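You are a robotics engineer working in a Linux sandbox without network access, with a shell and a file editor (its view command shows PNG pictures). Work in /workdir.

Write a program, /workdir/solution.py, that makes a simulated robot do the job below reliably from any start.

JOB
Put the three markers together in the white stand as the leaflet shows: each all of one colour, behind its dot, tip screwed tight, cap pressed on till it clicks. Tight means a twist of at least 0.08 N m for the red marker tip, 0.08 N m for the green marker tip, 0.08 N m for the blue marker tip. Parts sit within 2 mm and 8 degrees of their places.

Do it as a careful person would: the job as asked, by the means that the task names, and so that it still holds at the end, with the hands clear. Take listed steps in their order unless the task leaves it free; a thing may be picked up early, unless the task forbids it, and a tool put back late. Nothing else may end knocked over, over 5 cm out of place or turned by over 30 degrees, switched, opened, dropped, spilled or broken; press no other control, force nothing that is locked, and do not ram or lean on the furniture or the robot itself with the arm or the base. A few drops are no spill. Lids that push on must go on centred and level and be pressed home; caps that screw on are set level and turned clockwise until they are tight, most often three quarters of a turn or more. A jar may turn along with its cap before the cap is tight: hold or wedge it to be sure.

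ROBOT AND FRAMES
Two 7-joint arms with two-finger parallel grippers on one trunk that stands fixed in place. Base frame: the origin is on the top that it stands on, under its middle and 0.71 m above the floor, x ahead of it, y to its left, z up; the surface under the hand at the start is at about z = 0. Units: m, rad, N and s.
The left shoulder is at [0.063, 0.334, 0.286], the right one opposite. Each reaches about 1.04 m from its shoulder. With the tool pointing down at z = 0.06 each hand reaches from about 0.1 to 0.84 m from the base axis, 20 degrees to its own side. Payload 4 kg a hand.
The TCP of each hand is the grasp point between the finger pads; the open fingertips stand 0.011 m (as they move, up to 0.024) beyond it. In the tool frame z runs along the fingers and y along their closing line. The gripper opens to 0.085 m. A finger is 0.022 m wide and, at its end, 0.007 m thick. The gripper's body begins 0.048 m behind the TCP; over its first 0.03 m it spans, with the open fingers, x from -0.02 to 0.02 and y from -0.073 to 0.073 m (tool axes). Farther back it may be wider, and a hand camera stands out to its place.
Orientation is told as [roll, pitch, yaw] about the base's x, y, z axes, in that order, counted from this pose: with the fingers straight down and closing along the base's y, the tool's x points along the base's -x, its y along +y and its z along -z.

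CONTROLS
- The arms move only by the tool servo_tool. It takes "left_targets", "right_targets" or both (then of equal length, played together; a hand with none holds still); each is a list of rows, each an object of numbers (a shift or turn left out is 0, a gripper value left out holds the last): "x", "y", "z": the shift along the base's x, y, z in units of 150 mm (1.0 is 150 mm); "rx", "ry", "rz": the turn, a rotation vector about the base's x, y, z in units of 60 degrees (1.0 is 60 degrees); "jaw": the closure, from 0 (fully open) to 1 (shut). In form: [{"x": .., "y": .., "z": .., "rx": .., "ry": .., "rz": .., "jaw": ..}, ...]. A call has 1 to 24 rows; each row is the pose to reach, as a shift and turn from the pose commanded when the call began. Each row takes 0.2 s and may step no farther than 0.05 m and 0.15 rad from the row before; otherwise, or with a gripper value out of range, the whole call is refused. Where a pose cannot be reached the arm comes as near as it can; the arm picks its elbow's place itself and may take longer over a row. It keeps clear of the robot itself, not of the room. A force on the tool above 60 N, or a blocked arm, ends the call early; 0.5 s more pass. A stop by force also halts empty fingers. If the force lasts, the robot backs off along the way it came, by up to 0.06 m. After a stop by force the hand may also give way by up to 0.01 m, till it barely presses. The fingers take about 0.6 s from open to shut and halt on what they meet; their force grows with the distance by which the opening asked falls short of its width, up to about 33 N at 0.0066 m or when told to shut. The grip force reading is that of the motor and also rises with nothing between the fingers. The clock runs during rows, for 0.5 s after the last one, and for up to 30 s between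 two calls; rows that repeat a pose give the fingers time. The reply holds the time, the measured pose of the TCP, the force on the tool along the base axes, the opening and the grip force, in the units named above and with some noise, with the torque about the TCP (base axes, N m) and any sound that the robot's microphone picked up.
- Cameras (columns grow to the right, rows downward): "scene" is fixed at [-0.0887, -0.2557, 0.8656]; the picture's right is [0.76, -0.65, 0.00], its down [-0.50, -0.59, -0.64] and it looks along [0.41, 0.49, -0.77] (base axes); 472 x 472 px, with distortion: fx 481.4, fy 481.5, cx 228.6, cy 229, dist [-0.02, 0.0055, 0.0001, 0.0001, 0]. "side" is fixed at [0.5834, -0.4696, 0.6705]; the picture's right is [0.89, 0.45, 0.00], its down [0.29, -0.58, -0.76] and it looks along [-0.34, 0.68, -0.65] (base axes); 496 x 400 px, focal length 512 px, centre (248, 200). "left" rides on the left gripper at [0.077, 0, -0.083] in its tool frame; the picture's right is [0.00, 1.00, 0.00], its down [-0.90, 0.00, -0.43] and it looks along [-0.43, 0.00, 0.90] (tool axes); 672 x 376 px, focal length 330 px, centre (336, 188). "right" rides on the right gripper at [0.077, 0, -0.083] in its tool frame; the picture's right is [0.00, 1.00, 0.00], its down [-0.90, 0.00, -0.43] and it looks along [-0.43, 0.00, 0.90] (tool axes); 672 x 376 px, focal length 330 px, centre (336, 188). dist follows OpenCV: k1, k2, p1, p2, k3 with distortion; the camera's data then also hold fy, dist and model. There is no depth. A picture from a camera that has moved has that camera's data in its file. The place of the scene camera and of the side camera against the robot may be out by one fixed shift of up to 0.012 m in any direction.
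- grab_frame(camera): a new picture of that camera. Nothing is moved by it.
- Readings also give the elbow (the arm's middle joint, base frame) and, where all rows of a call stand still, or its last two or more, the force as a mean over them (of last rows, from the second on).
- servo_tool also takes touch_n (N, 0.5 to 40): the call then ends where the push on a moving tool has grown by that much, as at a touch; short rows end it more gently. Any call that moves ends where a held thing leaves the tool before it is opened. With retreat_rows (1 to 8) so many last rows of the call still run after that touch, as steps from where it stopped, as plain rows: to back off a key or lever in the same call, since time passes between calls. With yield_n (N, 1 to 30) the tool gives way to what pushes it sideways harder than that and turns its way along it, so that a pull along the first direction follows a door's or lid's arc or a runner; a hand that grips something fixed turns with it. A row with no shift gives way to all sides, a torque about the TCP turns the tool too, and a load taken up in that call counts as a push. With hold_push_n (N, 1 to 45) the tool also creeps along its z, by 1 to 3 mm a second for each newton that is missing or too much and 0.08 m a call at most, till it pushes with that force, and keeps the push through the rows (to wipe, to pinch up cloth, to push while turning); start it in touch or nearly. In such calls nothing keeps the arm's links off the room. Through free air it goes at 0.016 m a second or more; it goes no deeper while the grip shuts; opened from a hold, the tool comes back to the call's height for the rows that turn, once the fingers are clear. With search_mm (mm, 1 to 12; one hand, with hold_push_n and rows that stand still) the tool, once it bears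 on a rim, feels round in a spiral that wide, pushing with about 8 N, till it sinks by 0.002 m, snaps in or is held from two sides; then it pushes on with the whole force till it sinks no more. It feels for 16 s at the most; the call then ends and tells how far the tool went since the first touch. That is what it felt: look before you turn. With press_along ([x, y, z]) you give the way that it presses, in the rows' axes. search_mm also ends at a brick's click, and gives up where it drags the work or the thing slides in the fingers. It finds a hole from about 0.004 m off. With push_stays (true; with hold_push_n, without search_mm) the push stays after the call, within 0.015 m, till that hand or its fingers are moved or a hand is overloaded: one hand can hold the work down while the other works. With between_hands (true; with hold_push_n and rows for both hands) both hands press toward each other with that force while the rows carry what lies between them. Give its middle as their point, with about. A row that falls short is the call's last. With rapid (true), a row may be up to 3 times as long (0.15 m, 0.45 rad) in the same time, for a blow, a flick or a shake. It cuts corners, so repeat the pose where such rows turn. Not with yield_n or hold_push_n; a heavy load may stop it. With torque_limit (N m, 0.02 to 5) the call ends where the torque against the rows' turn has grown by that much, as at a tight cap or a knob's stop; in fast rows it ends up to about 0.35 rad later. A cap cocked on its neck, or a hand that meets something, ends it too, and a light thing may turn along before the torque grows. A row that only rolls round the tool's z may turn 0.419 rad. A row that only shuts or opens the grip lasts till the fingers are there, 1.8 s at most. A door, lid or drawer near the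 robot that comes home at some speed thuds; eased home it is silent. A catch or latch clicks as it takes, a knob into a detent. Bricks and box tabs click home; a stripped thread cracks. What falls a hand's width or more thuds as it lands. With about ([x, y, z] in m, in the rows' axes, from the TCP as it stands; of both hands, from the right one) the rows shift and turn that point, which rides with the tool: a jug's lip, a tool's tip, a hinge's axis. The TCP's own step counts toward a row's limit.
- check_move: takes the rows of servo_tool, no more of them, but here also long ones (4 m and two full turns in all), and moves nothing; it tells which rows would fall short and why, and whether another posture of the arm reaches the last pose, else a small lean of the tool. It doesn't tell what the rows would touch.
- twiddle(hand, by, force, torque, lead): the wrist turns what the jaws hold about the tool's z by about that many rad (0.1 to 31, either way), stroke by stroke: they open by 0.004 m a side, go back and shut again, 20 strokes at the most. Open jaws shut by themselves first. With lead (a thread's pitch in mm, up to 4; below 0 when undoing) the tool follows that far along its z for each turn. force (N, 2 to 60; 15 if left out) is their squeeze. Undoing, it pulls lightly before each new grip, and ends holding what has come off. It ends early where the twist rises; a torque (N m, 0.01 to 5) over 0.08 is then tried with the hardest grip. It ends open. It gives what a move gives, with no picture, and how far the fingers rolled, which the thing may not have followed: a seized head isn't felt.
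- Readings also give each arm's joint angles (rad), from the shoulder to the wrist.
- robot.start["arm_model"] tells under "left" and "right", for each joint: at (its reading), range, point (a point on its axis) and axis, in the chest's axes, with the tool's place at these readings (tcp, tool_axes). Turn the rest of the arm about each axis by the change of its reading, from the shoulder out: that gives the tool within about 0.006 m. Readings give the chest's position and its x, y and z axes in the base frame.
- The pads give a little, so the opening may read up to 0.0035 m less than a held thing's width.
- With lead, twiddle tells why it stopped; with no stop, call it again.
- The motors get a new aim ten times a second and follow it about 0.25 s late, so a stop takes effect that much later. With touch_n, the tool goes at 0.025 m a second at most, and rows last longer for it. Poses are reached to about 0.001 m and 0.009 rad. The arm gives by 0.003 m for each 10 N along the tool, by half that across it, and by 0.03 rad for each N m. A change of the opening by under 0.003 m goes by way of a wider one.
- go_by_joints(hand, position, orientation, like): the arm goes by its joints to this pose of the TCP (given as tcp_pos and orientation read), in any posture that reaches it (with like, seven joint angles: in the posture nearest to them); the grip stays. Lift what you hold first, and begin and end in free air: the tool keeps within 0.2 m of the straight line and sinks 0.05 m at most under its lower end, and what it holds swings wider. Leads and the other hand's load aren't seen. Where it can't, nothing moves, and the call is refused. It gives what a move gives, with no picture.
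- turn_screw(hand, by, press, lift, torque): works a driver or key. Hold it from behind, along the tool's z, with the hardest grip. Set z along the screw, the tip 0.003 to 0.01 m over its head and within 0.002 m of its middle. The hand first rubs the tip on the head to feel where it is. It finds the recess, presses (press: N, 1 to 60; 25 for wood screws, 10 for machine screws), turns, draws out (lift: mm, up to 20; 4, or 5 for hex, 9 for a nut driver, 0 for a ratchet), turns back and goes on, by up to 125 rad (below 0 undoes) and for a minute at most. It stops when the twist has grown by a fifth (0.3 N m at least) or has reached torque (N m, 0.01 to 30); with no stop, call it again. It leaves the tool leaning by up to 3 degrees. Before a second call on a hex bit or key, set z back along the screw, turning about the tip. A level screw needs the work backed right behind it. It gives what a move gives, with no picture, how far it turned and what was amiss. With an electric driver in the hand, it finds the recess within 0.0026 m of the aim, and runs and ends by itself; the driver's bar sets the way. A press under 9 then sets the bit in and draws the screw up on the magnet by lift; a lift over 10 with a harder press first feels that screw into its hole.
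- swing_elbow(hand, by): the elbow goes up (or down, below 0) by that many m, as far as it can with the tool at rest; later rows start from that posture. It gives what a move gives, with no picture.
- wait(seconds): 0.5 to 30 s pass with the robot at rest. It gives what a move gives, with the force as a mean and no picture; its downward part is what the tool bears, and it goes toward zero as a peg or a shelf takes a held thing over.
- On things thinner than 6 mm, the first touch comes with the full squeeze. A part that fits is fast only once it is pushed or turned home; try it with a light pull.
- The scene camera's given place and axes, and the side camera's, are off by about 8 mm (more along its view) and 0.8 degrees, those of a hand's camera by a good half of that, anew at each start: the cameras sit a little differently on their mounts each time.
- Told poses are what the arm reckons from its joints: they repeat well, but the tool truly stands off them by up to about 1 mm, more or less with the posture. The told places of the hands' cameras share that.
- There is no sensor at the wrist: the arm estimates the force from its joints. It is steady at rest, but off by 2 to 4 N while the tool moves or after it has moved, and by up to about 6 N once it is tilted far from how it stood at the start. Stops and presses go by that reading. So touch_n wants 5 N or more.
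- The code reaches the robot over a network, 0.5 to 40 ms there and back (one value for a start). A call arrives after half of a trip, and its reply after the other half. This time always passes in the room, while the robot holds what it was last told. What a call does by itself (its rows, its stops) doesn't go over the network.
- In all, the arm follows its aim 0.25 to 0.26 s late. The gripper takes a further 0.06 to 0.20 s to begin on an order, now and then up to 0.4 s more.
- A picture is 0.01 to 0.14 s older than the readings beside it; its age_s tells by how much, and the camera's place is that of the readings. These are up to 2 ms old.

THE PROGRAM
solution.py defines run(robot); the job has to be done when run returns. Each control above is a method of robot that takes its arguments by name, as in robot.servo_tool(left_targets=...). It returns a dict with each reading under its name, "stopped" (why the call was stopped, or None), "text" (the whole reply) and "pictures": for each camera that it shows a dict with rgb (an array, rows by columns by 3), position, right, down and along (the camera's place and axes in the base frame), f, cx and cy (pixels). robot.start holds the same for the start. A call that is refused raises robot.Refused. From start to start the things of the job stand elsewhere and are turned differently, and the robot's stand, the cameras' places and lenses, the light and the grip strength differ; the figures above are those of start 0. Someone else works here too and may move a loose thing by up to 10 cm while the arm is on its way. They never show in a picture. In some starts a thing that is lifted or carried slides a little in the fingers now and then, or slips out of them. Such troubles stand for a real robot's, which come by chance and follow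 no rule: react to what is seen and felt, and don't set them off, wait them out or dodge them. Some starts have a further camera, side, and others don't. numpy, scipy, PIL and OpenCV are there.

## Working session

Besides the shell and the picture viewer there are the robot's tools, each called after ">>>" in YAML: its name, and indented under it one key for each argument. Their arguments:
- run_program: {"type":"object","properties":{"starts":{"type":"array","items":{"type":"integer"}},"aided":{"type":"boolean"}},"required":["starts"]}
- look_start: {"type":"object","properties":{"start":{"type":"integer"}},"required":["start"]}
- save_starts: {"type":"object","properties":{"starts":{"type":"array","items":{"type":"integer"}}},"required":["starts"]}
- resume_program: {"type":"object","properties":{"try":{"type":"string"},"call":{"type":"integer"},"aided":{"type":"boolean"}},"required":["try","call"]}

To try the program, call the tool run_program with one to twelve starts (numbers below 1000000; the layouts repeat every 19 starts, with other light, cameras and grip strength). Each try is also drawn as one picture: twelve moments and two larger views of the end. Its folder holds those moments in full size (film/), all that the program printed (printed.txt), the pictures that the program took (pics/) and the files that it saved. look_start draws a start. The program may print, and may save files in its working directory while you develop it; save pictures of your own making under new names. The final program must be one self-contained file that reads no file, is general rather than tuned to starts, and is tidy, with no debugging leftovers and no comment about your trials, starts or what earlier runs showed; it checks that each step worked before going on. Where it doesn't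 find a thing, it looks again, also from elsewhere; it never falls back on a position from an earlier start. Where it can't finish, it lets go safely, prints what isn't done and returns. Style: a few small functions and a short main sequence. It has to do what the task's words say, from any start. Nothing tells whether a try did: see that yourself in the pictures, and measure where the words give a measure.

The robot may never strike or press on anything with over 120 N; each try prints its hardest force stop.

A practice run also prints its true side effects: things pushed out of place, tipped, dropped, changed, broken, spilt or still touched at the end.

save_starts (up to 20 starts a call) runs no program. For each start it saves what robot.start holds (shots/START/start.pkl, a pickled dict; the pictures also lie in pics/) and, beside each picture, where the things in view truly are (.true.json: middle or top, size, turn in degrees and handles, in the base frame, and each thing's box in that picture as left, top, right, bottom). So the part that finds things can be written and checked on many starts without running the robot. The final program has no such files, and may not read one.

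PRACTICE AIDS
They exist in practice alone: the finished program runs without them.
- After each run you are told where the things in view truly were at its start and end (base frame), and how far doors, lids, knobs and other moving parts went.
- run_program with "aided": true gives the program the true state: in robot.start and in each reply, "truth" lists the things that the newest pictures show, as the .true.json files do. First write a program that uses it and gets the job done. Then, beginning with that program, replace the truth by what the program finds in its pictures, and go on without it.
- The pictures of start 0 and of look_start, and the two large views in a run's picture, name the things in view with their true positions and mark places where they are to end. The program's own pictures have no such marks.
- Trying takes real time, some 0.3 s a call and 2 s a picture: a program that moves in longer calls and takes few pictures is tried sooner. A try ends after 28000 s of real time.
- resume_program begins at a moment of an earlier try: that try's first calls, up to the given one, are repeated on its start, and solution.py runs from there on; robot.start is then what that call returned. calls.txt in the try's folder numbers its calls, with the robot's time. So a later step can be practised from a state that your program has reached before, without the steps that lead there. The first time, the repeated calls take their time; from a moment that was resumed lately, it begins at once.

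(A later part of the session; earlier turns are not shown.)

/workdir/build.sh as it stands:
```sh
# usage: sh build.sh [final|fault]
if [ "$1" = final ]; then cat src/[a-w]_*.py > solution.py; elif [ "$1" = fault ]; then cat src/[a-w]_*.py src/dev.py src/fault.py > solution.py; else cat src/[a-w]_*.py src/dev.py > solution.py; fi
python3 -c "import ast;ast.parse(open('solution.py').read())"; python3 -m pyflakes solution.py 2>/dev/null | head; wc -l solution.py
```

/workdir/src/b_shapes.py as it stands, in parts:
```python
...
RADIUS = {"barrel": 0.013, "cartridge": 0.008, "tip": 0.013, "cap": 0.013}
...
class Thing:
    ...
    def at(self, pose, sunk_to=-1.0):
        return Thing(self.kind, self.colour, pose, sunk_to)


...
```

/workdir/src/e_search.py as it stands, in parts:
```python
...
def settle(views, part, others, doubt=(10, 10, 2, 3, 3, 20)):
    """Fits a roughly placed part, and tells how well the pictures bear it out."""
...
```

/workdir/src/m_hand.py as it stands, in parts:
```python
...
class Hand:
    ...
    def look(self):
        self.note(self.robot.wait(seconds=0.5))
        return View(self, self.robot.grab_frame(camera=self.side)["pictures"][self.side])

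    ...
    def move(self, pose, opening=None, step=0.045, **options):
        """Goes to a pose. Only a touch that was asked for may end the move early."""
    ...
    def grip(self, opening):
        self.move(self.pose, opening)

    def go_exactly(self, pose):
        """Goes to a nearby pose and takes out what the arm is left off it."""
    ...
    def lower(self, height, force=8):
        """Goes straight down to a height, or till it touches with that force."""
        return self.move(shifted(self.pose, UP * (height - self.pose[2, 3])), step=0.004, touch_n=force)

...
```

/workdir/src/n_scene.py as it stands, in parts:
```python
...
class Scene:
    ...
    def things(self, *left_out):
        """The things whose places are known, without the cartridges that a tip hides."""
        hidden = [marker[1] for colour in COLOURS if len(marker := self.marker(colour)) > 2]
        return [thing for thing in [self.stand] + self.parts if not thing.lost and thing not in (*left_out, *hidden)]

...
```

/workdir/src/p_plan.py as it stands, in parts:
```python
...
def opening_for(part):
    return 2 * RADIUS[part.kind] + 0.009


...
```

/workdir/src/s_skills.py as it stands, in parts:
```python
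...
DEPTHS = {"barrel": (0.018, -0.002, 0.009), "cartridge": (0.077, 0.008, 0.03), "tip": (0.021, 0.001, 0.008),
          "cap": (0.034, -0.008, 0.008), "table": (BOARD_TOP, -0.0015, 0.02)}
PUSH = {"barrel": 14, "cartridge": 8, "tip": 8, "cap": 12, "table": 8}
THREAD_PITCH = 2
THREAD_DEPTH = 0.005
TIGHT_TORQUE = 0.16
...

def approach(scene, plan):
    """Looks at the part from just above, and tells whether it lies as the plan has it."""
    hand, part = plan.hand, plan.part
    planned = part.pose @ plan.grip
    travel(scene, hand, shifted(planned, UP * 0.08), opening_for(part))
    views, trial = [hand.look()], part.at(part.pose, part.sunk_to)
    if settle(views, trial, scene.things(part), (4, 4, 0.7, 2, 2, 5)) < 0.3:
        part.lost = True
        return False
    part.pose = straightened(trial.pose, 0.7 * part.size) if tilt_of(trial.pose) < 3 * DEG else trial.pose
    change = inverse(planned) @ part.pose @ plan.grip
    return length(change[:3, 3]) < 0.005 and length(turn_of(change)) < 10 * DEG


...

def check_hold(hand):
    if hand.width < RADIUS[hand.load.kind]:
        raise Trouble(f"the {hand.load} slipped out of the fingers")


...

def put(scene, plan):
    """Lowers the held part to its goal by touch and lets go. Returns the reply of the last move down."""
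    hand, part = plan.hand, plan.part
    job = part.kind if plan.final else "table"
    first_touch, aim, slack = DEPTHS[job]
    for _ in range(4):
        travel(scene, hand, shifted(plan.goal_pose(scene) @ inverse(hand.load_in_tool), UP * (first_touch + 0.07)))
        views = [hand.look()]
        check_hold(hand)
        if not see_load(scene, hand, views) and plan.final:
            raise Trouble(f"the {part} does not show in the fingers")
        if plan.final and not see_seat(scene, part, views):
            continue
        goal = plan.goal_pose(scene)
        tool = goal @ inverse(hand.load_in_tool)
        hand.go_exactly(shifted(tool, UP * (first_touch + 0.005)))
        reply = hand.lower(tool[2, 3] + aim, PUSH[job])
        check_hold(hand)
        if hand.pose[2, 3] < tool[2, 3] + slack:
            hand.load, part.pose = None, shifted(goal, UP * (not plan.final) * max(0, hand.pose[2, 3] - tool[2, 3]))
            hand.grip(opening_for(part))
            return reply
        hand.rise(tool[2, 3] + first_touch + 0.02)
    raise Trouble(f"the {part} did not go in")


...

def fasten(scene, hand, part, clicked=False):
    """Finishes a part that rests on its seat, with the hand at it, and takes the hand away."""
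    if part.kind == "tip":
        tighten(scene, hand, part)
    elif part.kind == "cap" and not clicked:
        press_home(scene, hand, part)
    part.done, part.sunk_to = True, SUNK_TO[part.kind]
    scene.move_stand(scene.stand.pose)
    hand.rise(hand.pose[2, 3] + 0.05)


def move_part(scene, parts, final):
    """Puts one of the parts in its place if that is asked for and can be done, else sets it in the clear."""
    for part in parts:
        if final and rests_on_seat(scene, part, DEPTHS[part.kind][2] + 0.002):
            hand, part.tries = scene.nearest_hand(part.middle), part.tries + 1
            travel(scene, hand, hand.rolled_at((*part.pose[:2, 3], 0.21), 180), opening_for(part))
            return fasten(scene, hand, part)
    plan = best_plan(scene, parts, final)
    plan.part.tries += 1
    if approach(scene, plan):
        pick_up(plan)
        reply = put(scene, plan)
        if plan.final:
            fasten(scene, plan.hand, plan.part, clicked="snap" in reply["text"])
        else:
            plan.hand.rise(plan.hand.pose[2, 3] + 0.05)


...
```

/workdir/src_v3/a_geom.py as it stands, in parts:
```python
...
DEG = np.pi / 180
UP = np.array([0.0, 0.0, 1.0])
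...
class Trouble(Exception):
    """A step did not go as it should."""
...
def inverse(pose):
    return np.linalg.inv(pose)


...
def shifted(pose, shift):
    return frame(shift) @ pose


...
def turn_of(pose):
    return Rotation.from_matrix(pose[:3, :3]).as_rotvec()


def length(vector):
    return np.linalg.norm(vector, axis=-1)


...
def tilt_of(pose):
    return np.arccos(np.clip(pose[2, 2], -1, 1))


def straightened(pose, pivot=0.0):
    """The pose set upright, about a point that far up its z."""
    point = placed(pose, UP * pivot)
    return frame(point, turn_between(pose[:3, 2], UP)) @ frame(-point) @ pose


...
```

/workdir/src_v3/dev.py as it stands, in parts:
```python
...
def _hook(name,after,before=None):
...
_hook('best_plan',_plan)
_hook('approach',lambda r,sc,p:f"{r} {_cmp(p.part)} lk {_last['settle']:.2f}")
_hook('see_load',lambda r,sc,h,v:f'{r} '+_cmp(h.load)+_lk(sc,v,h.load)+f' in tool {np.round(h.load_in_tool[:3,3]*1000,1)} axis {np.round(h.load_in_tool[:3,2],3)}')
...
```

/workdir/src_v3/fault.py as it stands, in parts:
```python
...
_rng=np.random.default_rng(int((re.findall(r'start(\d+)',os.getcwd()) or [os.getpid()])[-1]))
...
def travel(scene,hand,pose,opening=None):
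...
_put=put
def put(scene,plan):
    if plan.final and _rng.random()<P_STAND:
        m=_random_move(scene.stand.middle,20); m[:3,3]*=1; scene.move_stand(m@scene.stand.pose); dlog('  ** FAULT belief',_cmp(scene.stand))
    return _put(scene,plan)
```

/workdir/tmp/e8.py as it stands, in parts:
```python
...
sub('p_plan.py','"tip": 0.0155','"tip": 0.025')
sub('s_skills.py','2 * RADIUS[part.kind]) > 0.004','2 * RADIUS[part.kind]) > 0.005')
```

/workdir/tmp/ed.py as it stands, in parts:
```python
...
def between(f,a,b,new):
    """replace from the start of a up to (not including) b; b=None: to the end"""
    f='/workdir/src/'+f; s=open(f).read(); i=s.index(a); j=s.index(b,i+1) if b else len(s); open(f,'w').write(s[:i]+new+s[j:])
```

View /workdir/tmp/a.png

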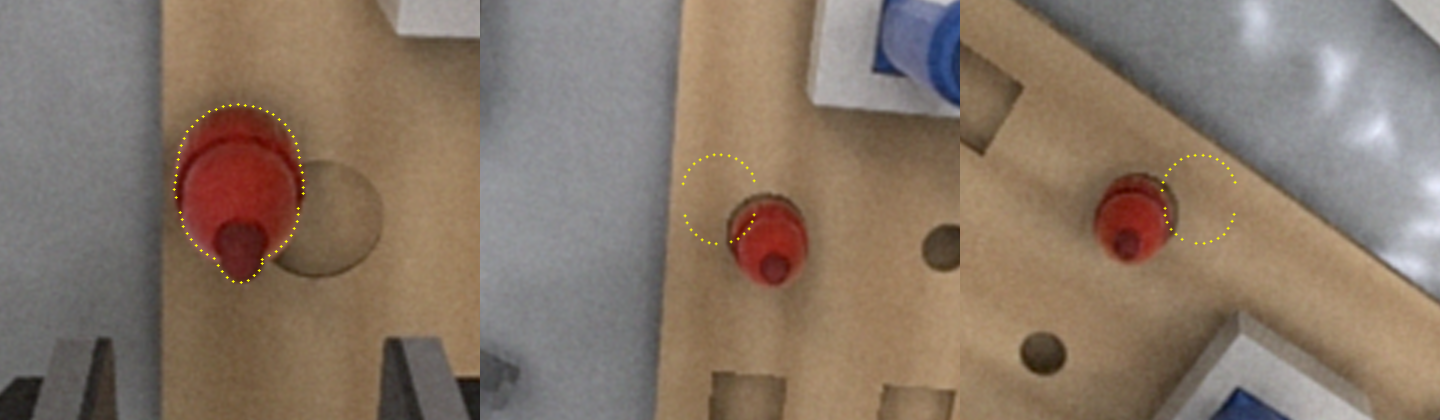

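```bash
cd /workdir && grep -H "approach.*False\|!!\|see_load.*False\|see_seat.*False\|notice_changes.*'\|press_home" runs/01[0235]_*/log.txt | cut -c1-210; echo; grep -v "^      \." runs/015_start212/log.txt | cut -c1-200 | sed -n 15,50p
```

```text
runs/012_start5/log.txt:  approach (0.2s) False green barrel: at [484.2 151.1  48.6] tilt 0.0 yaw -53 | err [ 0.2 -0.9 -0.4] true tilt 0 yaw -54 lk 0.87
runs/012_start6/log.txt:  !! put the blue barrel did not go in
runs/013_start22/log.txt:  approach (0.1s) False red barrel: at [544.5 -98.7  49.1] tilt 0.0 yaw -177 | err [0.5 0.3 0.1] true tilt 0 yaw -176 lk 0.97
runs/013_start28/log.txt:  approach (0.1s) False green barrel: at [333.7 167.7  47.3] tilt 0.0 yaw -111 | err [ 0.7 -0.3 -1.7] true tilt 0 yaw -111 lk 0.71
runs/013_start37/log.txt:  approach (0.2s) False green barrel: at [503.4 -88.8  47.2] tilt 0.0 yaw -151 | err [-0.6 -0.8 -1.8] true tilt 0 yaw -152 lk 0.80
runs/013_start41/log.txt:  approach (0.1s) False blue cap: at [440.6 254.7  11. ] tilt 88.6 yaw 143 | err [-0.4  0.7 -2. ] true tilt 90 yaw 140 lk 0.88
runs/013_start41/log.txt:  approach (0.1s) False red barrel: at [ 546.3 -377.6   47.8] tilt 0.0 yaw 153 | err [ 1.3 -0.6 -1.2] true tilt 0 yaw 153 lk 0.97
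runs/015_start211/log.txt:  !! pick_up the fingers met something at the red tip
runs/015_start211/log.txt:  notice_changes (0.0s) ['red tip']
runs/015_start212/log.txt:  approach (0.2s) False blue barrel: at [221.6 164.8  48.6] tilt 0.0 yaw 160 lk 0.71

  best_plan (1.4s) red barrel try 0 cost 14.6 right final=False pick[ 0.2106 -0.1264  0.0439] roll 209 lean 44 gz 0.028 put[ 0.545  -0.1156  0.0277] roll 270 lean 45 goaltilt 0
  approach (0.1s) True red barrel: at [ 204.6 -106.9   29.1] tilt 89.1 yaw -164 lk 0.96
  see_load (0.0s) True red barrel: at [545.5 -99.9 136. ] tilt 1.1 yaw -177 lk 0.88/1.0 in tool [-7.5 -0.1 30.6] axis [ 0.693 -0.012 -0.721]
  put (0.1s) red barrel released
  best_plan (0.7s) blue cap try 0 cost 23.4 left final=False pick[ 0.2311 -0.0784  0.0438] roll 148 lean 17 gz 0.004 put[0.44   0.2327 0.0284] roll 116 lean 15 goaltilt 90
  approach (0.1s) True blue cap: at [236.  -61.5  28.4] tilt 91.1 yaw -61 lk 0.92
  see_load (0.0s) True blue cap: at [440.9 250.8 100.3] tilt 89.3 yaw 43 lk 0.77/1.0 in tool [ 7.3 -0.4 14. ] axis [-0.969 -0.005  0.247]
  put (0.1s) blue cap released
  best_plan (0.9s) blue cap try 1 cost 12.4 left final=False pick[0.44   0.2641 0.0273] roll 249 lean 45 gz 0.035 put[0.4679 0.3078 0.0351] roll 276 lean 45 goaltilt 0
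  approach (0.1s) True blue cap: at [439.7 250.8  13.2] tilt 88.3 yaw 69 lk 0.91
  see_load (0.1s) True blue cap: at [476.1 320.5 101.6] tilt 2.4 yaw 60 lk 0.83/1.0 in tool [-17.4   0.2  41.1] axis [ 0.677 -0.    -0.736]
  put (0.1s) blue cap released
  best_plan (0.1s) green barrel try 0 cost 1.2 left final=True pick[0.5022 0.1487 0.085 ] roll 299 lean 0 gz 0.085 put[0.3049 0.0109 0.109 ] roll 53 lean 0 goaltilt 0
  approach (0.1s) True green barrel: at [502.4 149.1  48.3] tilt 0.0 yaw -81 lk 0.84
  see_load (0.0s) True green barrel: at [306.1  11.6 160.8] tilt 0.3 yaw -4 lk 0.92/1.0 in tool [-0.9  0.1 85.3] axis [-0.003  0.005 -1.   ]
  see_seat (0.0s) True stand: at [299.4  10.5  29. ] tilt 0.0 yaw 0 lk 0.76/1.0
  put (0.1s) green barrel released
  best_plan (0.1s) red barrel try 1 cost 2.5 right final=True pick[ 0.545  -0.1     0.0856] roll 110 lean 0 gz 0.085 put[0.3058 0.0685 0.109 ] roll 241 lean 0 goaltilt 0
  approach (0.1s) True red barrel: at [545.4 -99.7  48.6] tilt 0.0 yaw -167 lk 0.95
  see_load (0.0s) True red barrel: at [305.4  67.6 161.2] tilt 0.6 yaw 1 lk 0.88/1.0 in tool [ 0.  -1.7 85. ] axis [-0.005  0.005 -1.   ]
  see_seat (0.0s) True stand: at [298.8  10.9  29. ] tilt 0.0 yaw 0 lk 0.90/1.0
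  put (0.1s) red barrel released
  best_plan (0.0s) blue barrel try 0 cost 1.7 right final=True pick[0.2215 0.1645 0.0851] roll 182 lean 0 gz 0.085 put[ 0.3053 -0.0471  0.109 ] roll 55 lean 0 goaltilt 0
  approach (0.2s) False blue barrel: at [221.6 164.8  48.6] tilt 0.0 yaw 160 lk 0.71
  best_plan (0.0s) blue barrel try 1 cost 1.7 right final=True pick[0.2216 0.1648 0.0849] roll 192 lean 0 gz 0.085 put[ 0.3053 -0.0471  0.109 ] roll 55 lean 0 goaltilt 0
  approach (0.1s) True blue barrel: at [221.7 164.5  48.3] tilt 0.0 yaw 163 lk 0.74
  see_load (0.0s) True blue barrel: at [305.4 -47.7 161.9] tilt 0.4 yaw -14 lk 0.90/1.0 in tool [ 0.3  0.8 83.7] axis [-0.002 -0.004 -1.   ]
  see_seat (0.0s) True stand: at [299.9  10.6  29. ] tilt 0.0 yaw -0 lk 0.80/1.0
  put (0.1s) blue barrel released
  seen_at_seat (0.0s) True red barrel: at [306.1  68.9  71.3] tilt 0.1 yaw -0 lk 0.86/1.0 off [ 0.   0.1 -1.3]
  seen_at_seat (0.1s) True green barrel: at [305.7  10.7  71.3] tilt 0.0 yaw -0 lk 0.71/1.0 off [-0.3 -0.  -1.4]
  seen_at_seat (0.0s) True blue barrel: at [305.8 -47.3  71.6] tilt 0.1 yaw -0 lk 0.66/1.0 off [-0.2 -0.1 -1. ]
  notice_changes (0.0s) []
  inspect (0.3s) done: 3
  best_plan (0.2s) blue cartridge try 0 cost 0.1 right final=True pick[ 0.3772 -0.0212  0.0998] roll 290 lean 0 gz 0.095 put[ 0.3059 -0.0473  0.139 ] roll 295 lean 0 goaltilt 0
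  approach (0.1s) True blue cartridge: at [378.1 -22.4  48.8] tilt 0.0 yaw 6 lk 0.74
```

```bash
cd /workdir && cat > tmp/e9.py <<'EOF'
from tmp.ed import *
between('s_skills.py','def approach(','def check_hold','''def lies_as_planned(scene, plan, planned):
    """Looks at the part below the fingers, and tells whether the planned pose of the tool still suits it."""
    part = plan.part
    views, trial = [plan.hand.look()], part.at(part.pose, part.sunk_to)
    if settle(views, trial, scene.things(part), (4, 4, 0.7, 2, 2, 5)) < 0.3:
        part.lost = True
        return False
    part.pose = straightened(trial.pose, 0.7 * part.size) if tilt_of(trial.pose) < 3 * DEG else trial.pose
    change = inverse(planned) @ part.pose @ plan.grip
    return length(change[:3, 3]) < 0.005 and length(turn_of(change)) < 10 * DEG


def approach(scene, plan):
    """Comes down over the part with two looks at it, and tells whether it can be picked up as planned."""
    planned = plan.part.pose @ plan.grip
    travel(scene, plan.hand, shifted(planned, UP * 0.08), opening_for(plan.part))
    if not lies_as_planned(scene, plan, planned):
        return False
    plan.hand.move(shifted(plan.part.pose @ plan.grip, UP * HOVER))
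    return lies_as_planned(scene, plan, planned)


def pick_up(plan):
    hand, part = plan.hand, plan.part
    pick = part.pose @ plan.grip
    hand.go_exactly(shifted(pick, UP * HOVER))
    part.lost = True
    if hand.lower(pick[2, 3])["stopped"] and hand.pose[2, 3] > pick[2, 3] + 0.003:
        raise Trouble(f"the fingers met something at the {part}")
    hand.grip(0)
    if abs(hand.width - 2 * RADIUS[part.kind]) > 0.005:
        raise Trouble(f"the fingers missed the {part}")
    hand.load, hand.load_in_tool = part, inverse(plan.grip)
    part.lost, part.sunk_to, part.screwed = False, -1.0, 0.0
    hand.move(shifted(hand.pose, UP * 0.03), step=0.015)


''')
sub('s_skills.py','THREAD_PITCH = 2\n','HOVER = 0.042\nTHREAD_PITCH = 2\n')
sub('s_skills.py','''        if hand.pose[2, 3] < tool[2, 3] + slack:''','''        if hand.pose[2, 3] < tool[2, 3] + slack or (job == "cap" and clicked(reply)):''')
sub('s_skills.py','''def put(scene''','''def clicked(reply):
    return "snap" in reply["text"]


def put(scene''')
sub('s_skills.py','clicked="snap" in reply["text"])','clicked(reply))')
sub('s_skills.py','def fasten(scene, hand, part, clicked=False)','def fasten(scene, hand, part, has_clicked=False)')
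sub('s_skills.py','and not clicked:','and not has_clicked:')
sub('dev.py',"_hook('approach',lambda r,sc,p:","_hook('lies_as_planned',lambda r,sc,p,q:")
sub('fault.py',"def put(scene,plan):\n","def put(scene,plan):\n    PUSH['cap'],DEPTHS['cap']=((12,(0.034,-0.008,0.008)) if _rng.random()>0.2 else (12,(0.034,0.004,0.008)))\n")
EOF
./py tmp/e9.py; sh build.sh fault; grep -h "heard" runs/01[345]_*/log.txt | sed 's/.*heard/heard/' | cut -c1-60 | sort | uniq -c; grep -h -c "press_home" runs/014_*/log.txt | paste -s
```

```text
1607 solution.py
     49 heard: snap', 'stopped in row 12 (left hand): TOUCH']
     48 heard: snap', 'stopped in row 12 (right hand): TOUCH']
     20 heard: thud']
0	0	0	0	0	0	0	0	0	0
```

>>> run_program:
  starts: [104,107,109,110,111,112,113,114]
  aided: true

```text
start 104: the program ran to its end; ended at 928 s after 603 calls; force stops 0; side effects: none; picture: runs/016_start104/film.png
truly, at the start (base frame, m): marker stand middle [0.3, -0.038, 0.029], turned 91.0 degrees; red marker barrel middle [0.518, 0.064, 0.049], turned 107.0 degrees; red ink cartridge middle [0.379, 0.011, 0.049], turned -90.0 degrees; green marker barrel middle [0.333, 0.168, 0.049], turned 159.0 degrees; green ink cartridge middle [0.447, 0.012, 0.049], turned -90.0 degrees; blue marker barrel middle [0.446, 0.232, 0.013], turned -2.0 degrees; blue ink cartridge middle [0.38, -0.053, 0.049], turned -90.0 degrees; red marker tip middle [0.38, -0.117, 0.038], turned -90.0 degrees; red marker cap middle [0.227, 0.011, 0.035], turned -90.0 degrees; green marker tip middle [0.21, -0.067, 0.04], turned -178.0 degrees; green marker cap middle [0.379, 0.075, 0.035], turned -90.0 degrees; blue marker tip middle [0.227, 0.075, 0.038], turned -90.0 degrees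; blue marker cap middle [0.228, -0.117, 0.035], turned -90.0 degrees; marker leaflet middle [0.659, 0.124, 0.133], turned -93.0 degrees; olive gel pen cap middle [0.45, 0.164, 0.004], turned 81.0 degrees; frosted gel pen cap middle [0.369, 0.187, 0.004], turned -102.0 degrees
truly, at the end (base frame, m): marker stand middle [0.3, -0.038, 0.029], turned 91.0 degrees; red marker barrel middle [0.295, -0.096, 0.073], turned 91.0 degrees; red ink cartridge middle [0.295, -0.096, 0.088], turned 121.0 degrees; green marker barrel middle [0.293, -0.038, 0.073], turned 92.0 degrees; green ink cartridge middle [0.293, -0.038, 0.088], turned -109.0 degrees; blue marker barrel middle [0.533, 0.477, 0.013], turned -160.0 degrees; blue ink cartridge middle [0.38, -0.053, 0.049], turned -90.0 degrees; red marker tip middle [0.295, -0.096, 0.136], turned 91.0 degrees; red marker cap middle [0.295, -0.096, 0.149], turned -155.0 degrees; green marker tip middle [0.293, -0.038, 0.136], turned -71.0 degrees; green marker cap middle [0.293, -0.038, 0.149], turned -97.0 degrees; blue marker tip middle [0.227, 0.075, 0.038], turned -90.0 degrees; blue marker cap middle [0.228, -0.117, 0.035], turned -90.0 degrees; pen holder middle [0.479, 0.58, 0.051], turned -83.0 degrees; thick black marker middle [0.332, 0.503, 0.008], turned -97.0 degrees; grey rollerball pen middle [0.334, 0.565, 0.005], turned -92.0 degrees
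made-up slip
the fingers met something at the blue barrel
the fingers met something at the blue barrel
made-up slip
made-up slip
Not done: blue barrel, blue cartridge, blue tip, blue cap
time 927.7 views 123 tries [1, 4, 20, 4, 1, 0, 1, 1, 0, 1, 1, 0]

start 107: the program ran to its end; ended at 854 s after 487 calls; force stops 0; side effects: none; picture: runs/016_start107/film.png
truly, at the start (base frame, m): marker stand middle [0.249, 0.11, 0.029], turned -90.0 degrees; red marker barrel middle [0.459, -0.026, 0.049], turned -67.0 degrees; red ink cartridge middle [0.327, 0.142, 0.049], turned -90.0 degrees; green marker barrel middle [0.401, 0.294, 0.049], turned -112.0 degrees; green ink cartridge middle [0.395, 0.142, 0.049], turned -90.0 degrees; blue marker barrel middle [0.336, 0.348, 0.013], turned -94.0 degrees; blue ink cartridge middle [0.327, 0.078, 0.049], turned -90.0 degrees; red marker tip middle [0.319, -0.001, 0.04], turned -129.0 degrees; red marker cap middle [0.17, 0.123, 0.037], turned 137.0 degrees; green marker tip middle [0.175, 0.078, 0.038], turned -90.0 degrees; green marker cap middle [0.316, 0.199, 0.037], turned 5.0 degrees; blue marker tip middle [0.175, 0.206, 0.038], turned -90.0 degrees; blue marker cap middle [0.175, 0.014, 0.035], turned -90.0 degrees; phone stand middle [0.402, -0.123, 0.037], turned -114.0 degrees; marker work board middle [0.285, 0.11, 0.008], turned -90.0 degrees; marker leaflet middle [0.568, 0.254, 0.133], turned -86.0 degrees
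truly, at the end (base frame, m): marker stand middle [0.249, 0.11, 0.029], turned -90.0 degrees; red marker barrel middle [0.255, 0.168, 0.073], turned -91.0 degrees; red ink cartridge middle [0.255, 0.169, 0.088], turned -87.0 degrees; green marker barrel middle [0.255, 0.11, 0.073], turned -92.0 degrees; green ink cartridge middle [0.255, 0.109, 0.088], turned -118.0 degrees; blue marker barrel middle [0.254, 0.052, 0.073], turned -90.0 degrees; blue ink cartridge middle [0.254, 0.052, 0.088], turned -121.0 degrees; red marker tip middle [0.255, 0.168, 0.136], turned -173.0 degrees; red marker cap middle [0.255, 0.168, 0.149], turned 131.0 degrees; green marker tip middle [0.255, 0.11, 0.136], turned 81.0 degrees; green marker cap middle [0.255, 0.11, 0.149], turned -38.0 degrees; blue marker tip middle [0.254, 0.052, 0.136], turned 93.0 degrees; blue marker cap middle [0.254, 0.052, 0.149], turned -28.0 degrees; black sign pen middle [0.307, 0.539, 0.005], turned -99.0 degrees; black double marker middle [0.317, 0.572, 0.005], turned -99.0 degrees; pen holder middle [0.427, 0.676, 0.051], turned -83.0 degrees
made-up slip
made-up slip
All three markers are put together.
time 854.1 views 85 tries [1, 1, 2, 1, 1, 6, 1, 1, 1, 1, 1, 1]

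start 109: the program ran to its end; ended at 740 s after 419 calls; force stops 0; side effects: none; picture: runs/016_start109/film.png
truly, at the start (base frame, m): marker stand middle [0.299, 0.06, 0.029], turned -90.0 degrees; red marker barrel middle [0.507, 0.033, 0.049], turned -145.0 degrees; red ink cartridge middle [0.377, 0.092, 0.049], turned -90.0 degrees; green marker barrel middle [0.504, 0.197, 0.049], turned 70.0 degrees; green ink cartridge middle [0.445, 0.092, 0.049], turned -90.0 degrees; blue marker barrel middle [0.42, -0.09, 0.049], turned -79.0 degrees; blue ink cartridge middle [0.377, 0.028, 0.049], turned -90.0 degrees; red marker tip middle [0.364, -0.023, 0.04], turned 105.0 degrees; red marker cap middle [0.232, 0.079, 0.037], turned -47.0 degrees; green marker tip middle [0.225, 0.028, 0.038], turned -90.0 degrees; green marker cap middle [0.377, 0.156, 0.035], turned -90.0 degrees; blue marker tip middle [0.225, 0.156, 0.038], turned -90.0 degrees; blue marker cap middle [0.225, -0.036, 0.035], turned -90.0 degrees; phone stand middle [0.452, -0.173, 0.037], turned -114.0 degrees; long grey twin marker cap middle [0.363, 0.377, 0.012], turned -88.0 degrees; plain twin-tip pen cap middle [0.372, 0.312, 0.004], turned -142.0 degrees
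truly, at the end (base frame, m): marker stand middle [0.299, 0.06, 0.029], turned -90.0 degrees; red marker barrel middle [0.305, 0.118, 0.073], turned -90.0 degrees; red ink cartridge middle [0.305, 0.118, 0.088], turned -109.0 degrees; green marker barrel middle [0.305, 0.06, 0.073], turned -91.0 degrees; green ink cartridge middle [0.305, 0.06, 0.088], turned -108.0 degrees; blue marker barrel middle [0.305, 0.002, 0.073], turned -90.0 degrees; blue ink cartridge middle [0.305, 0.002, 0.088], turned -107.0 degrees; red marker tip middle [0.305, 0.118, 0.136], turned -56.0 degrees; red marker cap middle [0.305, 0.118, 0.149], turned -140.0 degrees; green marker tip middle [0.305, 0.06, 0.136], turned 108.0 degrees; green marker cap middle [0.305, 0.06, 0.149], turned -31.0 degrees; blue marker tip middle [0.305, 0.002, 0.136], turned 84.0 degrees; blue marker cap middle [0.305, 0.002, 0.149], turned -127.0 degrees; thick black marker middle [0.332, 0.553, 0.008], turned -97.0 degrees; peach gel pen middle [0.346, 0.515, 0.005], turned -99.0 degrees; black double marker middle [0.367, 0.522, 0.005], turned -99.0 degrees
truly, parts that move: right table drawer slides from 0 (shut) to 280 (open) mm: 0 at the start, 0 to 0 on the way, 0 at the end
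All three markers are put together.
time 740.0 views 77 tries [1, 1, 1, 1, 1, 1, 1, 1, 1, 1, 1, 3]

start 110: the program ran to its end; ended at 977 s after 550 calls; force stops 0; side effects: none; picture: runs/016_start110/film.png
truly, at the start (base frame, m): marker stand middle [0.299, 0.11, 0.029], turned -90.0 degrees; red marker barrel middle [0.261, 0.258, 0.049], turned -31.0 degrees; red ink cartridge middle [0.377, 0.142, 0.049], turned -90.0 degrees; green marker barrel middle [0.332, -0.036, 0.049], turned -176.0 degrees; green ink cartridge middle [0.445, 0.142, 0.049], turned -90.0 degrees; blue marker barrel middle [0.502, 0.175, 0.049], turned 28.0 degrees; blue ink cartridge middle [0.377, 0.078, 0.049], turned -90.0 degrees; red marker tip middle [0.377, 0.014, 0.038], turned -90.0 degrees; red marker cap middle [0.214, 0.155, 0.037], turned -118.0 degrees; green marker tip middle [0.225, 0.078, 0.038], turned -90.0 degrees; green marker cap middle [0.377, 0.206, 0.035], turned -90.0 degrees; blue marker tip middle [0.225, 0.206, 0.038], turned -90.0 degrees; blue marker cap middle [0.205, 0.03, 0.037], turned -163.0 degrees; phone stand middle [0.452, -0.123, 0.037], turned -114.0 degrees; plain twin-tip pen cap middle [0.372, 0.362, 0.004], turned -142.0 degrees; peach gel pen cap middle [0.357, 0.344, 0.005], turned -170.0 degrees
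truly, at the end (base frame, m): marker stand middle [0.299, 0.11, 0.029], turned -90.0 degrees; red marker barrel middle [0.305, 0.168, 0.073], turned -91.0 degrees; red ink cartridge middle [0.306, 0.168, 0.088], turned -93.0 degrees; green marker barrel middle [0.305, 0.11, 0.073], turned -91.0 degrees; green ink cartridge middle [0.305, 0.11, 0.088], turned -111.0 degrees; blue marker barrel middle [0.305, 0.052, 0.073], turned -90.0 degrees; blue ink cartridge middle [0.305, 0.051, 0.088], turned -109.0 degrees; red marker tip middle [0.305, 0.168, 0.136], turned -175.0 degrees; red marker cap middle [0.305, 0.168, 0.149], turned -139.0 degrees; green marker tip middle [0.305, 0.11, 0.136], turned 104.0 degrees; green marker cap middle [0.305, 0.11, 0.149], turned -127.0 degrees; blue marker tip middle [0.305, 0.052, 0.136], turned 122.0 degrees; blue marker cap middle [0.305, 0.052, 0.149], turned -174.0 degrees; black sign pen middle [0.357, 0.539, 0.005], turned -99.0 degrees; grey twin-tip pen middle [0.337, 0.556, 0.004], turned -100.0 degrees; peach gel pen middle [0.346, 0.565, 0.005], turned -99.0 degrees
no way was found to move the blue barrel
made-up slip
All three markers are put together.
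time 977.4 views 95 tries [1, 1, 6, 1, 1, 1, 7, 1, 1, 1, 1, 1]

start 111: the program ran to its end; ended at 870 s after 805 calls; force stops 0; side effects: none; picture: runs/016_start111/film.png
truly, at the start (base frame, m): marker stand middle [0.299, 0.01, 0.029], turned -90.0 degrees; red marker barrel middle [0.472, -0.136, 0.049], turned -1.0 degrees; red ink cartridge middle [0.377, 0.042, 0.049], turned -90.0 degrees; green marker barrel middle [0.376, 0.164, 0.049], turned -102.0 degrees; green ink cartridge middle [0.445, 0.042, 0.049], turned -90.0 degrees; blue marker barrel middle [0.231, -0.141, 0.049], turned 175.0 degrees; blue ink cartridge middle [0.377, -0.022, 0.049], turned -90.0 degrees; red marker tip middle [0.359, -0.091, 0.04], turned -150.0 degrees; red marker cap middle [0.212, 0.041, 0.037], turned -63.0 degrees; green marker tip middle [0.226, -0.032, 0.04], turned 79.0 degrees; green marker cap middle [0.377, 0.106, 0.035], turned -90.0 degrees; blue marker tip middle [0.225, 0.106, 0.038], turned -90.0 degrees; blue marker cap middle [0.225, -0.086, 0.035], turned -90.0 degrees; marker leaflet middle [0.64, 0.205, 0.133], turned -89.0 degrees; olive gel pen cap middle [0.45, 0.164, 0.004], turned 81.0 degrees; plain twin-tip pen cap middle [0.372, 0.262, 0.004], turned -142.0 degrees
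truly, at the end (base frame, m): marker stand middle [0.299, 0.01, 0.029], turned -90.0 degrees; red marker barrel middle [0.305, 0.068, 0.073], turned -90.0 degrees; red ink cartridge middle [0.305, 0.068, 0.088], turned -93.0 degrees; green marker barrel middle [0.305, 0.01, 0.073], turned -91.0 degrees; green ink cartridge middle [0.305, 0.01, 0.088], turned -71.0 degrees; blue marker barrel middle [0.305, -0.048, 0.073], turned -90.0 degrees; blue ink cartridge middle [0.053, -0.027, 0.008], turned -28.0 degrees; red marker tip middle [0.305, 0.068, 0.136], turned 155.0 degrees; red marker cap middle [0.305, 0.068, 0.149], turned -103.0 degrees; green marker tip middle [0.305, 0.01, 0.136], turned -142.0 degrees; green marker cap middle [0.305, 0.01, 0.149], turned -34.0 degrees; blue marker tip middle [0.225, 0.106, 0.038], turned -90.0 degrees; blue marker cap middle [0.226, -0.086, 0.035], turned -92.0 degrees; pen holder middle [0.477, 0.575, 0.051], turned -84.0 degrees; thick black marker middle [0.332, 0.503, 0.008], turned -97.0 degrees; grey rollerball pen middle [0.334, 0.565, 0.005], turned -92.0 degrees
made-up slip
the right hand did not get there: out of reach
the right hand did not get there: out of reach
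the fingers missed the blue cartridge
no way was found to move the blue cartridge
no way was found to move the blue cartridge
no way was found to move the blue cartridge
no way was found to move the blue cartridge
no way was found to move the blue cartridge
no way was found to move the blue cartridge
no way was found to move the blue cartridge
no way was found to move the blue cartridge
no way was found to move the blue cartridge
no way was found to move the blue cartridge
no way was found to move the blue cartridge
no way was found to move the blue cartridge
no way was found to move the blue cartridge
the green cartridge slipped out of the fingers
Not done: blue cartridge, blue tip, blue cap
time 870.2 views 91 tries [1, 1, 1, 1, 6, 20, 1, 3, 0, 1, 1, 0]

start 112: the program ran to its end; ended at 1005 s after 604 calls; force stops 0; side effects: none; picture: runs/016_start112/film.png
truly, at the start (base frame, m): marker stand middle [0.249, 0.06, 0.029], turned -90.0 degrees; red marker barrel middle [0.198, -0.062, 0.029], turned 168.0 degrees; red ink cartridge middle [0.327, 0.092, 0.049], turned -90.0 degrees; green marker barrel middle [0.319, -0.125, 0.049], turned -59.0 degrees; green ink cartridge middle [0.395, 0.092, 0.049], turned -90.0 degrees; blue marker barrel middle [0.453, 0.075, 0.049], turned -123.0 degrees; blue ink cartridge middle [0.327, 0.028, 0.049], turned -90.0 degrees; red marker tip middle [0.327, -0.036, 0.038], turned -90.0 degrees; red marker cap middle [0.182, 0.107, 0.037], turned -2.0 degrees; green marker tip middle [0.175, 0.028, 0.038], turned -90.0 degrees; green marker cap middle [0.327, 0.156, 0.035], turned -90.0 degrees; blue marker tip middle [0.175, 0.156, 0.038], turned -90.0 degrees; blue marker cap middle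 [0.171, -0.022, 0.037], turned -104.0 degrees; marker leaflet middle [0.603, 0.182, 0.133], turned -92.0 degrees; olive gel pen cap middle [0.4, 0.214, 0.004], turned 81.0 degrees; frosted gel pen cap middle [0.319, 0.237, 0.004], turned -102.0 degrees
truly, at the end (base frame, m): marker stand middle [0.249, 0.06, 0.029], turned -90.0 degrees; red marker barrel middle [0.255, 0.118, 0.073], turned -91.0 degrees; red ink cartridge middle [0.256, 0.118, 0.088], turned -92.0 degrees; green marker barrel middle [0.255, 0.06, 0.073], turned -90.0 degrees; green ink cartridge middle [0.255, 0.06, 0.088], turned -108.0 degrees; blue marker barrel middle [0.255, 0.002, 0.073], turned -91.0 degrees; blue ink cartridge middle [0.255, 0.002, 0.088], turned -111.0 degrees; red marker tip middle [0.255, 0.118, 0.136], turned 122.0 degrees; red marker cap middle [0.255, 0.118, 0.149], turned -34.0 degrees; green marker tip middle [0.255, 0.06, 0.136], turned 94.0 degrees; green marker cap middle [0.255, 0.06, 0.149], turned -115.0 degrees; blue marker tip middle [0.255, 0.002, 0.136], turned 98.0 degrees; blue marker cap middle [0.255, 0.002, 0.149], turned -57.0 degrees; pen holder middle [0.427, 0.626, 0.051], turned -83.0 degrees; black brush pen middle [0.323, 0.534, 0.005], turned -98.0 degrees; black double marker middle [0.317, 0.522, 0.005], turned -99.0 degrees
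truly, parts that move: right table drawer slides from 0 (shut) to 280 (open) mm: 0 at the start, 0 to 0 on the way, 0 at the end
made-up slip
the left hand did not get there: out of reach
the left hand did not get there: out of reach
the left hand did not get there: out of reach
made-up slip
All three markers are put together.
time 1005.5 views 106 tries [7, 7, 3, 1, 1, 1, 1, 1, 1, 3, 1, 1]

start 113: the program ran to its end; ended at 1071 s after 659 calls; force stops 0; side effects: wm cap blue on the floor; picture: runs/016_start113/film.png
truly, at the start (base frame, m): marker stand middle [0.299, 0.01, 0.029], turned -90.0 degrees; red marker barrel middle [0.202, -0.158, 0.049], turned -139.0 degrees; red ink cartridge middle [0.377, 0.042, 0.049], turned -90.0 degrees; green marker barrel middle [0.504, -0.088, 0.049], turned 118.0 degrees; green ink cartridge middle [0.445, 0.042, 0.049], turned -90.0 degrees; blue marker barrel middle [0.306, 0.163, 0.049], turned -65.0 degrees; blue ink cartridge middle [0.377, -0.022, 0.049], turned -90.0 degrees; red marker tip middle [0.377, -0.086, 0.038], turned -90.0 degrees; red marker cap middle [0.225, 0.042, 0.035], turned -90.0 degrees; green marker tip middle [0.225, -0.022, 0.038], turned -90.0 degrees; green marker cap middle [0.377, 0.106, 0.035], turned -90.0 degrees; blue marker tip middle [0.225, 0.106, 0.038], turned -90.0 degrees; blue marker cap middle [0.225, -0.086, 0.035], turned -90.0 degrees; phone stand middle [0.452, -0.223, 0.037], turned -114.0 degrees; flask lid middle [0.767, -0.138, 0.147], turned -90.0 degrees; marker work board middle [0.335, 0.01, 0.008], turned -90.0 degrees
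truly, at the end (base frame, m): marker stand middle [0.299, 0.01, 0.029], turned -90.0 degrees; red marker barrel middle [0.305, 0.068, 0.073], turned -91.0 degrees; red ink cartridge middle [0.306, 0.068, 0.088], turned -147.0 degrees; green marker barrel middle [0.305, 0.01, 0.073], turned -91.0 degrees; green ink cartridge middle [0.305, 0.01, 0.088], turned -108.0 degrees; blue marker barrel middle [0.305, -0.049, 0.073], turned -91.0 degrees; blue ink cartridge middle [0.305, -0.049, 0.088], turned -107.0 degrees; red marker tip middle [0.305, 0.068, 0.136], turned 126.0 degrees; red marker cap middle [0.305, 0.068, 0.149], turned -123.0 degrees; green marker tip middle [0.305, 0.01, 0.136], turned 49.0 degrees; green marker cap middle [0.305, 0.01, 0.149], turned -123.0 degrees; blue marker tip middle [0.305, -0.049, 0.136], turned 95.0 degrees; blue marker cap middle [-0.807, 0.513, -0.697], turned 110.0 degrees; pen holder middle [0.477, 0.575, 0.051], turned -84.0 degrees; thick black marker middle [0.332, 0.503, 0.008], turned -97.0 degrees; grey rollerball pen middle [0.334, 0.565, 0.005], turned -92.0 degrees
truly, parts that move: right table drawer slides from 0 (shut) to 280 (open) mm: 0 at the start, 0 to 0 on the way, 0 at the end
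made-up slip
made-up slip
the blue cap was not found
the blue cap was not found
the blue cap was not found
Not done: blue cap
time 1071.1 views 134 tries [1, 1, 5, 5, 1, 1, 1, 3, 1, 1, 1, 22]

start 114: the program ran to its end; ended at 1048 s after 646 calls; force stops 0; side effects: none; picture: runs/016_start114/film.png
truly, at the start (base frame, m): marker stand middle [0.299, 0.06, 0.029], turned -90.0 degrees; red marker barrel middle [0.503, 0.067, 0.049], turned 114.0 degrees; red ink cartridge middle [0.377, 0.092, 0.049], turned -90.0 degrees; green marker barrel middle [0.204, 0.234, 0.049], turned -57.0 degrees; green ink cartridge middle [0.445, 0.092, 0.049], turned -90.0 degrees; blue marker barrel middle [0.497, -0.086, 0.049], turned 155.0 degrees; blue ink cartridge middle [0.377, 0.028, 0.049], turned -90.0 degrees; red marker tip middle [0.366, -0.016, 0.04], turned 75.0 degrees; red marker cap middle [0.236, 0.082, 0.037], turned 61.0 degrees; green marker tip middle [0.225, 0.028, 0.038], turned -90.0 degrees; green marker cap middle [0.377, 0.156, 0.035], turned -90.0 degrees; blue marker tip middle [0.236, 0.153, 0.04], turned 46.0 degrees; blue marker cap middle [0.225, -0.036, 0.035], turned -90.0 degrees; marker leaflet middle [0.64, 0.27, 0.133], turned -89.0 degrees; phone stand middle [0.452, -0.173, 0.037], turned -114.0 degrees; long grey twin marker cap middle [0.363, 0.377, 0.012], turned -88.0 degrees
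truly, at the end (base frame, m): marker stand middle [0.299, 0.06, 0.029], turned -90.0 degrees; red marker barrel middle [0.305, 0.118, 0.073], turned -90.0 degrees; red ink cartridge middle [0.306, 0.118, 0.088], turned -71.0 degrees; green marker barrel middle [0.305, 0.06, 0.073], turned -89.0 degrees; green ink cartridge middle [0.305, 0.06, 0.088], turned -66.0 degrees; blue marker barrel middle [0.305, 0.002, 0.073], turned -92.0 degrees; blue ink cartridge middle [0.305, 0.001, 0.088], turned 43.0 degrees; red marker tip middle [0.305, 0.118, 0.136], turned 1.0 degrees; red marker cap middle [0.305, 0.118, 0.149], turned -35.0 degrees; green marker tip middle [0.305, 0.06, 0.136], turned 94.0 degrees; green marker cap middle [0.305, 0.06, 0.149], turned -126.0 degrees; blue marker tip middle [0.305, 0.002, 0.136], turned -153.0 degrees; blue marker cap middle [0.305, 0.002, 0.149], turned -112.0 degrees; thick black marker middle [0.332, 0.553, 0.008], turned -97.0 degrees; long double marker cap middle [0.302, 0.533, 0.006], turned 81.0 degrees; peach gel pen middle [0.346, 0.515, 0.005], turned -99.0 degrees
made-up slip
made-up slip
made-up slip
All three markers are put together.
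time 1047.7 views 124 tries [5, 1, 4, 2, 1, 12, 1, 1, 3, 1, 1, 1]
```

```bash
cd /workdir && grep -v "^      \." runs/016_start104/log.txt | cut -c1-215 | sed -n 15,75p
```

```text
  best_plan (0.6s) blue barrel try 0 cost 17.6 left final=False pick[0.4444 0.2112 0.0346] roll 254 lean 45 gz 0.027 put[0.4994 0.3716 0.0273] roll 265 lean 45 goaltilt 0
  lies_as_planned (0.1s) True blue barrel: at [445.2 232.9  13.5] tilt 89.7 yaw 8 | err [-0.8  0.9  0.5] true tilt 90 yaw 88 lk 0.93
  lies_as_planned (0.1s) False blue barrel: at [445.2 232.9  13.5] tilt 89.7 yaw 8 LOST | err [-76.8  -3.1   0.5] true tilt 90 yaw 140 lk 0.00
  seen_at_seat (0.1s) False blue barrel: at [445.2 232.9  13.5] tilt 89.7 yaw 8 LOST | err [-76.8  -3.1   0.5] true tilt 90 yaw 140 lk 0.00/1.0 off [151.8 164.  -10.8]
  notice_changes (0.1s) ['blue barrel']
  seen_at_seat (0.1s) False blue barrel: at [445.2 232.9  13.5] tilt 89.7 yaw 8 LOST | err [-76.8  -3.1   0.5] true tilt 90 yaw 140 lk 0.00/1.0 off [152.8 164.3 -10.8]
  notice_changes (0.1s) ['blue barrel']
  find_again (7.6s) blue barrel: at [521.3 236.4  13.8] tilt 90.8 yaw 32 | err [-0.7  0.4  0.8] true tilt 90 yaw 140
  best_plan (0.5s) blue barrel try 2 cost 14.3 left final=False pick[0.5143 0.2424 0.0293] roll 138 lean 31 gz 0.058 put[0.51   0.4094 0.0576] roll 113 lean 60 goaltilt 0
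  lies_as_planned (0.1s) True blue barrel: at [521.6 235.9  12.9] tilt 92.0 yaw 13 | err [-0.4 -0.1 -0.1] true tilt 90 yaw 140 lk 0.92
  lies_as_planned (0.1s) True blue barrel: at [521.4 236.   12.2] tilt 91.4 yaw 25 | err [-0.6 -0.  -0.8] true tilt 90 yaw 140 lk 0.94
  ** FAULT drop blue barrel at [0.5112 0.3577 0.179 ]
  !! put made-up slip
  recover (0.0s) ok
  seen_at_seat (0.1s) False blue barrel: at [512.4 383.3 165.2] tilt 23.0 yaw 90 LOST | err [-20.6 -93.7 152.2] true tilt 90 yaw -70 lk 0.00/1.0 off [232.6 348.   96.4]
  notice_changes (0.1s) ['blue barrel']
  find_again (0.7s) blue barrel: at [532.2 477.4  13.3] tilt 90.0 yaw -159 | err [-0.8  0.4  0.3] true tilt 90 yaw -70
  best_plan (0.5s) blue barrel try 4 cost 12.9 left final=False pick[0.5208 0.5077 0.0274] roll 246 lean 45 gz 0.081 put[0.51   0.4109 0.081 ] roll 288 lean 45 goaltilt 0
  lies_as_planned (0.1s) False blue barrel: at [532.2 477.4  13.3] tilt 90.0 yaw -159 LOST | err [-0.8  0.4  0.3] true tilt 90 yaw -70 lk 0.00
  seen_at_seat (0.1s) False blue barrel: at [532.2 477.4  13.3] tilt 90.0 yaw -159 LOST | err [-0.8  0.4  0.3] true tilt 90 yaw -70 lk 0.95/1.0 off [257.7 410.8 -10.8]
  notice_changes (0.1s) ['blue barrel']
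  find_again (0.7s) blue barrel: at [532.  477.4  13.1] tilt 90.1 yaw -159 | err [-1.   0.4  0.1] true tilt 90 yaw -70
  best_plan (0.5s) blue barrel try 6 cost 12.7 left final=False pick[0.527  0.4907 0.0272] roll 68 lean 45 gz 0.063 put[0.475  0.4109 0.0628] roll 109 lean 45 goaltilt 0
  lies_as_planned (0.1s) True blue barrel: at [532.3 477.1  12.3] tilt 89.9 yaw -159 | err [-0.7  0.1 -0.7] true tilt 90 yaw -70 lk 0.96
  lies_as_planned (0.1s) True blue barrel: at [532.1 477.4  12.4] tilt 89.5 yaw -160 | err [-0.9  0.4 -0.6] true tilt 90 yaw -70 lk 0.92
  !! pick_up the fingers met something at the blue barrel
  recover (0.0s) ok
  seen_at_seat (0.1s) False blue barrel: at [532.1 477.4  12.4] tilt 89.5 yaw -160 LOST | err [-0.9  0.4 -0.6] true tilt 90 yaw -70 lk 0.94/1.0 off [257.2 411.4 -12.1]
  notice_changes (0.1s) ['blue barrel']
  find_again (0.7s) blue barrel: at [532.1 477.5  13.3] tilt 90.0 yaw -159 | err [-0.9  0.5  0.3] true tilt 90 yaw -70
  best_plan (0.5s) blue barrel try 8 cost 12.6 left final=False pick[0.5271 0.4908 0.0274] roll 68 lean 45 gz 0.063 put[0.51   0.4109 0.0628] roll 108 lean 45 goaltilt 0
  lies_as_planned (0.1s) True blue barrel: at [532.2 477.2  12.2] tilt 90.1 yaw -160 | err [-0.8  0.2 -0.8] true tilt 90 yaw -70 lk 0.96
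  lies_as_planned (0.1s) True blue barrel: at [532.2 477.2  12.3] tilt 90.2 yaw -160 | err [-0.8  0.2 -0.7] true tilt 90 yaw -70 lk 0.93
  !! pick_up the fingers met something at the blue barrel
  recover (0.0s) ok
  seen_at_seat (0.1s) False blue barrel: at [532.2 477.2  12.3] tilt 90.2 yaw -160 LOST | err [-0.8  0.2 -0.7] true tilt 90 yaw -70 lk 0.92/1.0 off [257.2 411.1 -11.5]
  notice_changes (0.1s) ['blue barrel']
  find_again (0.7s) blue barrel: at [532.1 477.3  13.2] tilt 90.1 yaw -160 | err [-0.9  0.3  0.2] true tilt 90 yaw -70
  best_plan (0.5s) blue barrel try 10 cost 12.7 left final=False pick[0.5208 0.5077 0.0272] roll 246 lean 45 gz 0.081 put[0.5029 0.4128 0.081 ] roll 259 lean 45 goaltilt 0
  lies_as_planned (0.1s) False blue barrel: at [532.1 477.3  13.2] tilt 90.1 yaw -160 LOST | err [-0.9  0.3  0.2] true tilt 90 yaw -70 lk 0.00
  seen_at_seat (0.1s) False blue barrel: at [532.1 477.3  13.2] tilt 90.1 yaw -160 LOST | err [-0.9  0.3  0.2] true tilt 90 yaw -70 lk 0.94/1.0 off [257.2 411.3 -10.7]
  notice_changes (0.1s) ['blue barrel']
  find_again (0.7s) blue barrel: at [532.1 477.2  13.7] tilt 90.2 yaw -160 | err [-0.9  0.2  0.7] true tilt 90 yaw -70
  best_plan (0.5s) blue barrel try 12 cost 12.9 left final=False pick[0.5207 0.5076 0.0277] roll 246 lean 45 gz 0.081 put[0.5029 0.3778 0.081 ] roll 264 lean 45 goaltilt 0
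  lies_as_planned (0.1s) False blue barrel: at [532.1 477.2  13.7] tilt 90.2 yaw -160 LOST | err [-0.9  0.2  0.7] true tilt 90 yaw -70 lk 0.00
  seen_at_seat (0.1s) False blue barrel: at [532.1 477.2  13.7] tilt 90.2 yaw -160 LOST | err [-0.9  0.2  0.7] true tilt 90 yaw -70 lk 0.95/1.0 off [257.4 411.1 -10.2]
  notice_changes (0.1s) ['blue barrel']
  find_again (0.7s) blue barrel: at [532.1 477.3  13.1] tilt 90.1 yaw -159 | err [-0.9  0.3  0.1] true tilt 90 yaw -70
  best_plan (0.5s) blue barrel try 14 cost 12.8 left final=False pick[0.5271 0.4906 0.0272] roll 68 lean 45 gz 0.063 put[0.475  0.3759 0.0628] roll 113 lean 45 goaltilt 0
  ** FAULT belief blue barrel: at [454.  458.1  13.1] tilt 90.1 yaw -133 | err [-79.  -18.9   0.1] true tilt 90 yaw -70
  lies_as_planned (0.1s) False blue barrel: at [454.  458.1  13.1] tilt 90.1 yaw -133 LOST | err [-79.  -18.9   0.1] true tilt 90 yaw -70 lk 0.00
  seen_at_seat (0.1s) False blue barrel: at [454.  458.1  13.1] tilt 90.1 yaw -133 LOST | err [-79.  -18.9   0.1] true tilt 90 yaw -70 lk 0.00/1.0 off [197.4 404.  -10.9]
  notice_changes (0.1s) ['blue barrel']
  find_again (0.6s) blue barrel: at [532.2 477.4  13.2] tilt 89.9 yaw -159 | err [-0.8  0.4  0.2] true tilt 90 yaw -70
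  best_plan (0.5s) blue barrel try 16 cost 12.8 left final=False pick[0.5208 0.5077 0.0274] roll 246 lean 45 gz 0.081 put[0.5029 0.4022 0.081 ] roll 82 lean 45 goaltilt 0
  lies_as_planned (0.1s) False blue barrel: at [532.2 477.4  13.2] tilt 89.9 yaw -159 LOST | err [-0.8  0.4  0.2] true tilt 90 yaw -70 lk 0.00
  seen_at_seat (0.1s) False blue barrel: at [532.2 477.4  13.2] tilt 89.9 yaw -159 LOST | err [-0.8  0.4  0.2] true tilt 90 yaw -70 lk 0.95/1.0 off [257.2 411.2 -10.9]
  notice_changes (0.1s) ['blue barrel']
  find_again (0.6s) blue barrel: at [532.  477.1  13.7] tilt 89.9 yaw -159 | err [-1.   0.1  0.7] true tilt 90 yaw -70
  best_plan (0.5s) blue barrel try 18 cost 13.1 left final=False pick[0.5206 0.5074 0.0279] roll 246 lean 45 gz 0.081 put[0.545  0.4109 0.081 ] roll 287 lean 45 goaltilt 0
  lies_as_planned (0.1s) False blue barrel: at [532.  477.1  13.7] tilt 89.9 yaw -159 LOST | err [-1.   0.1  0.7] true tilt 90 yaw -70 lk 0.00
```

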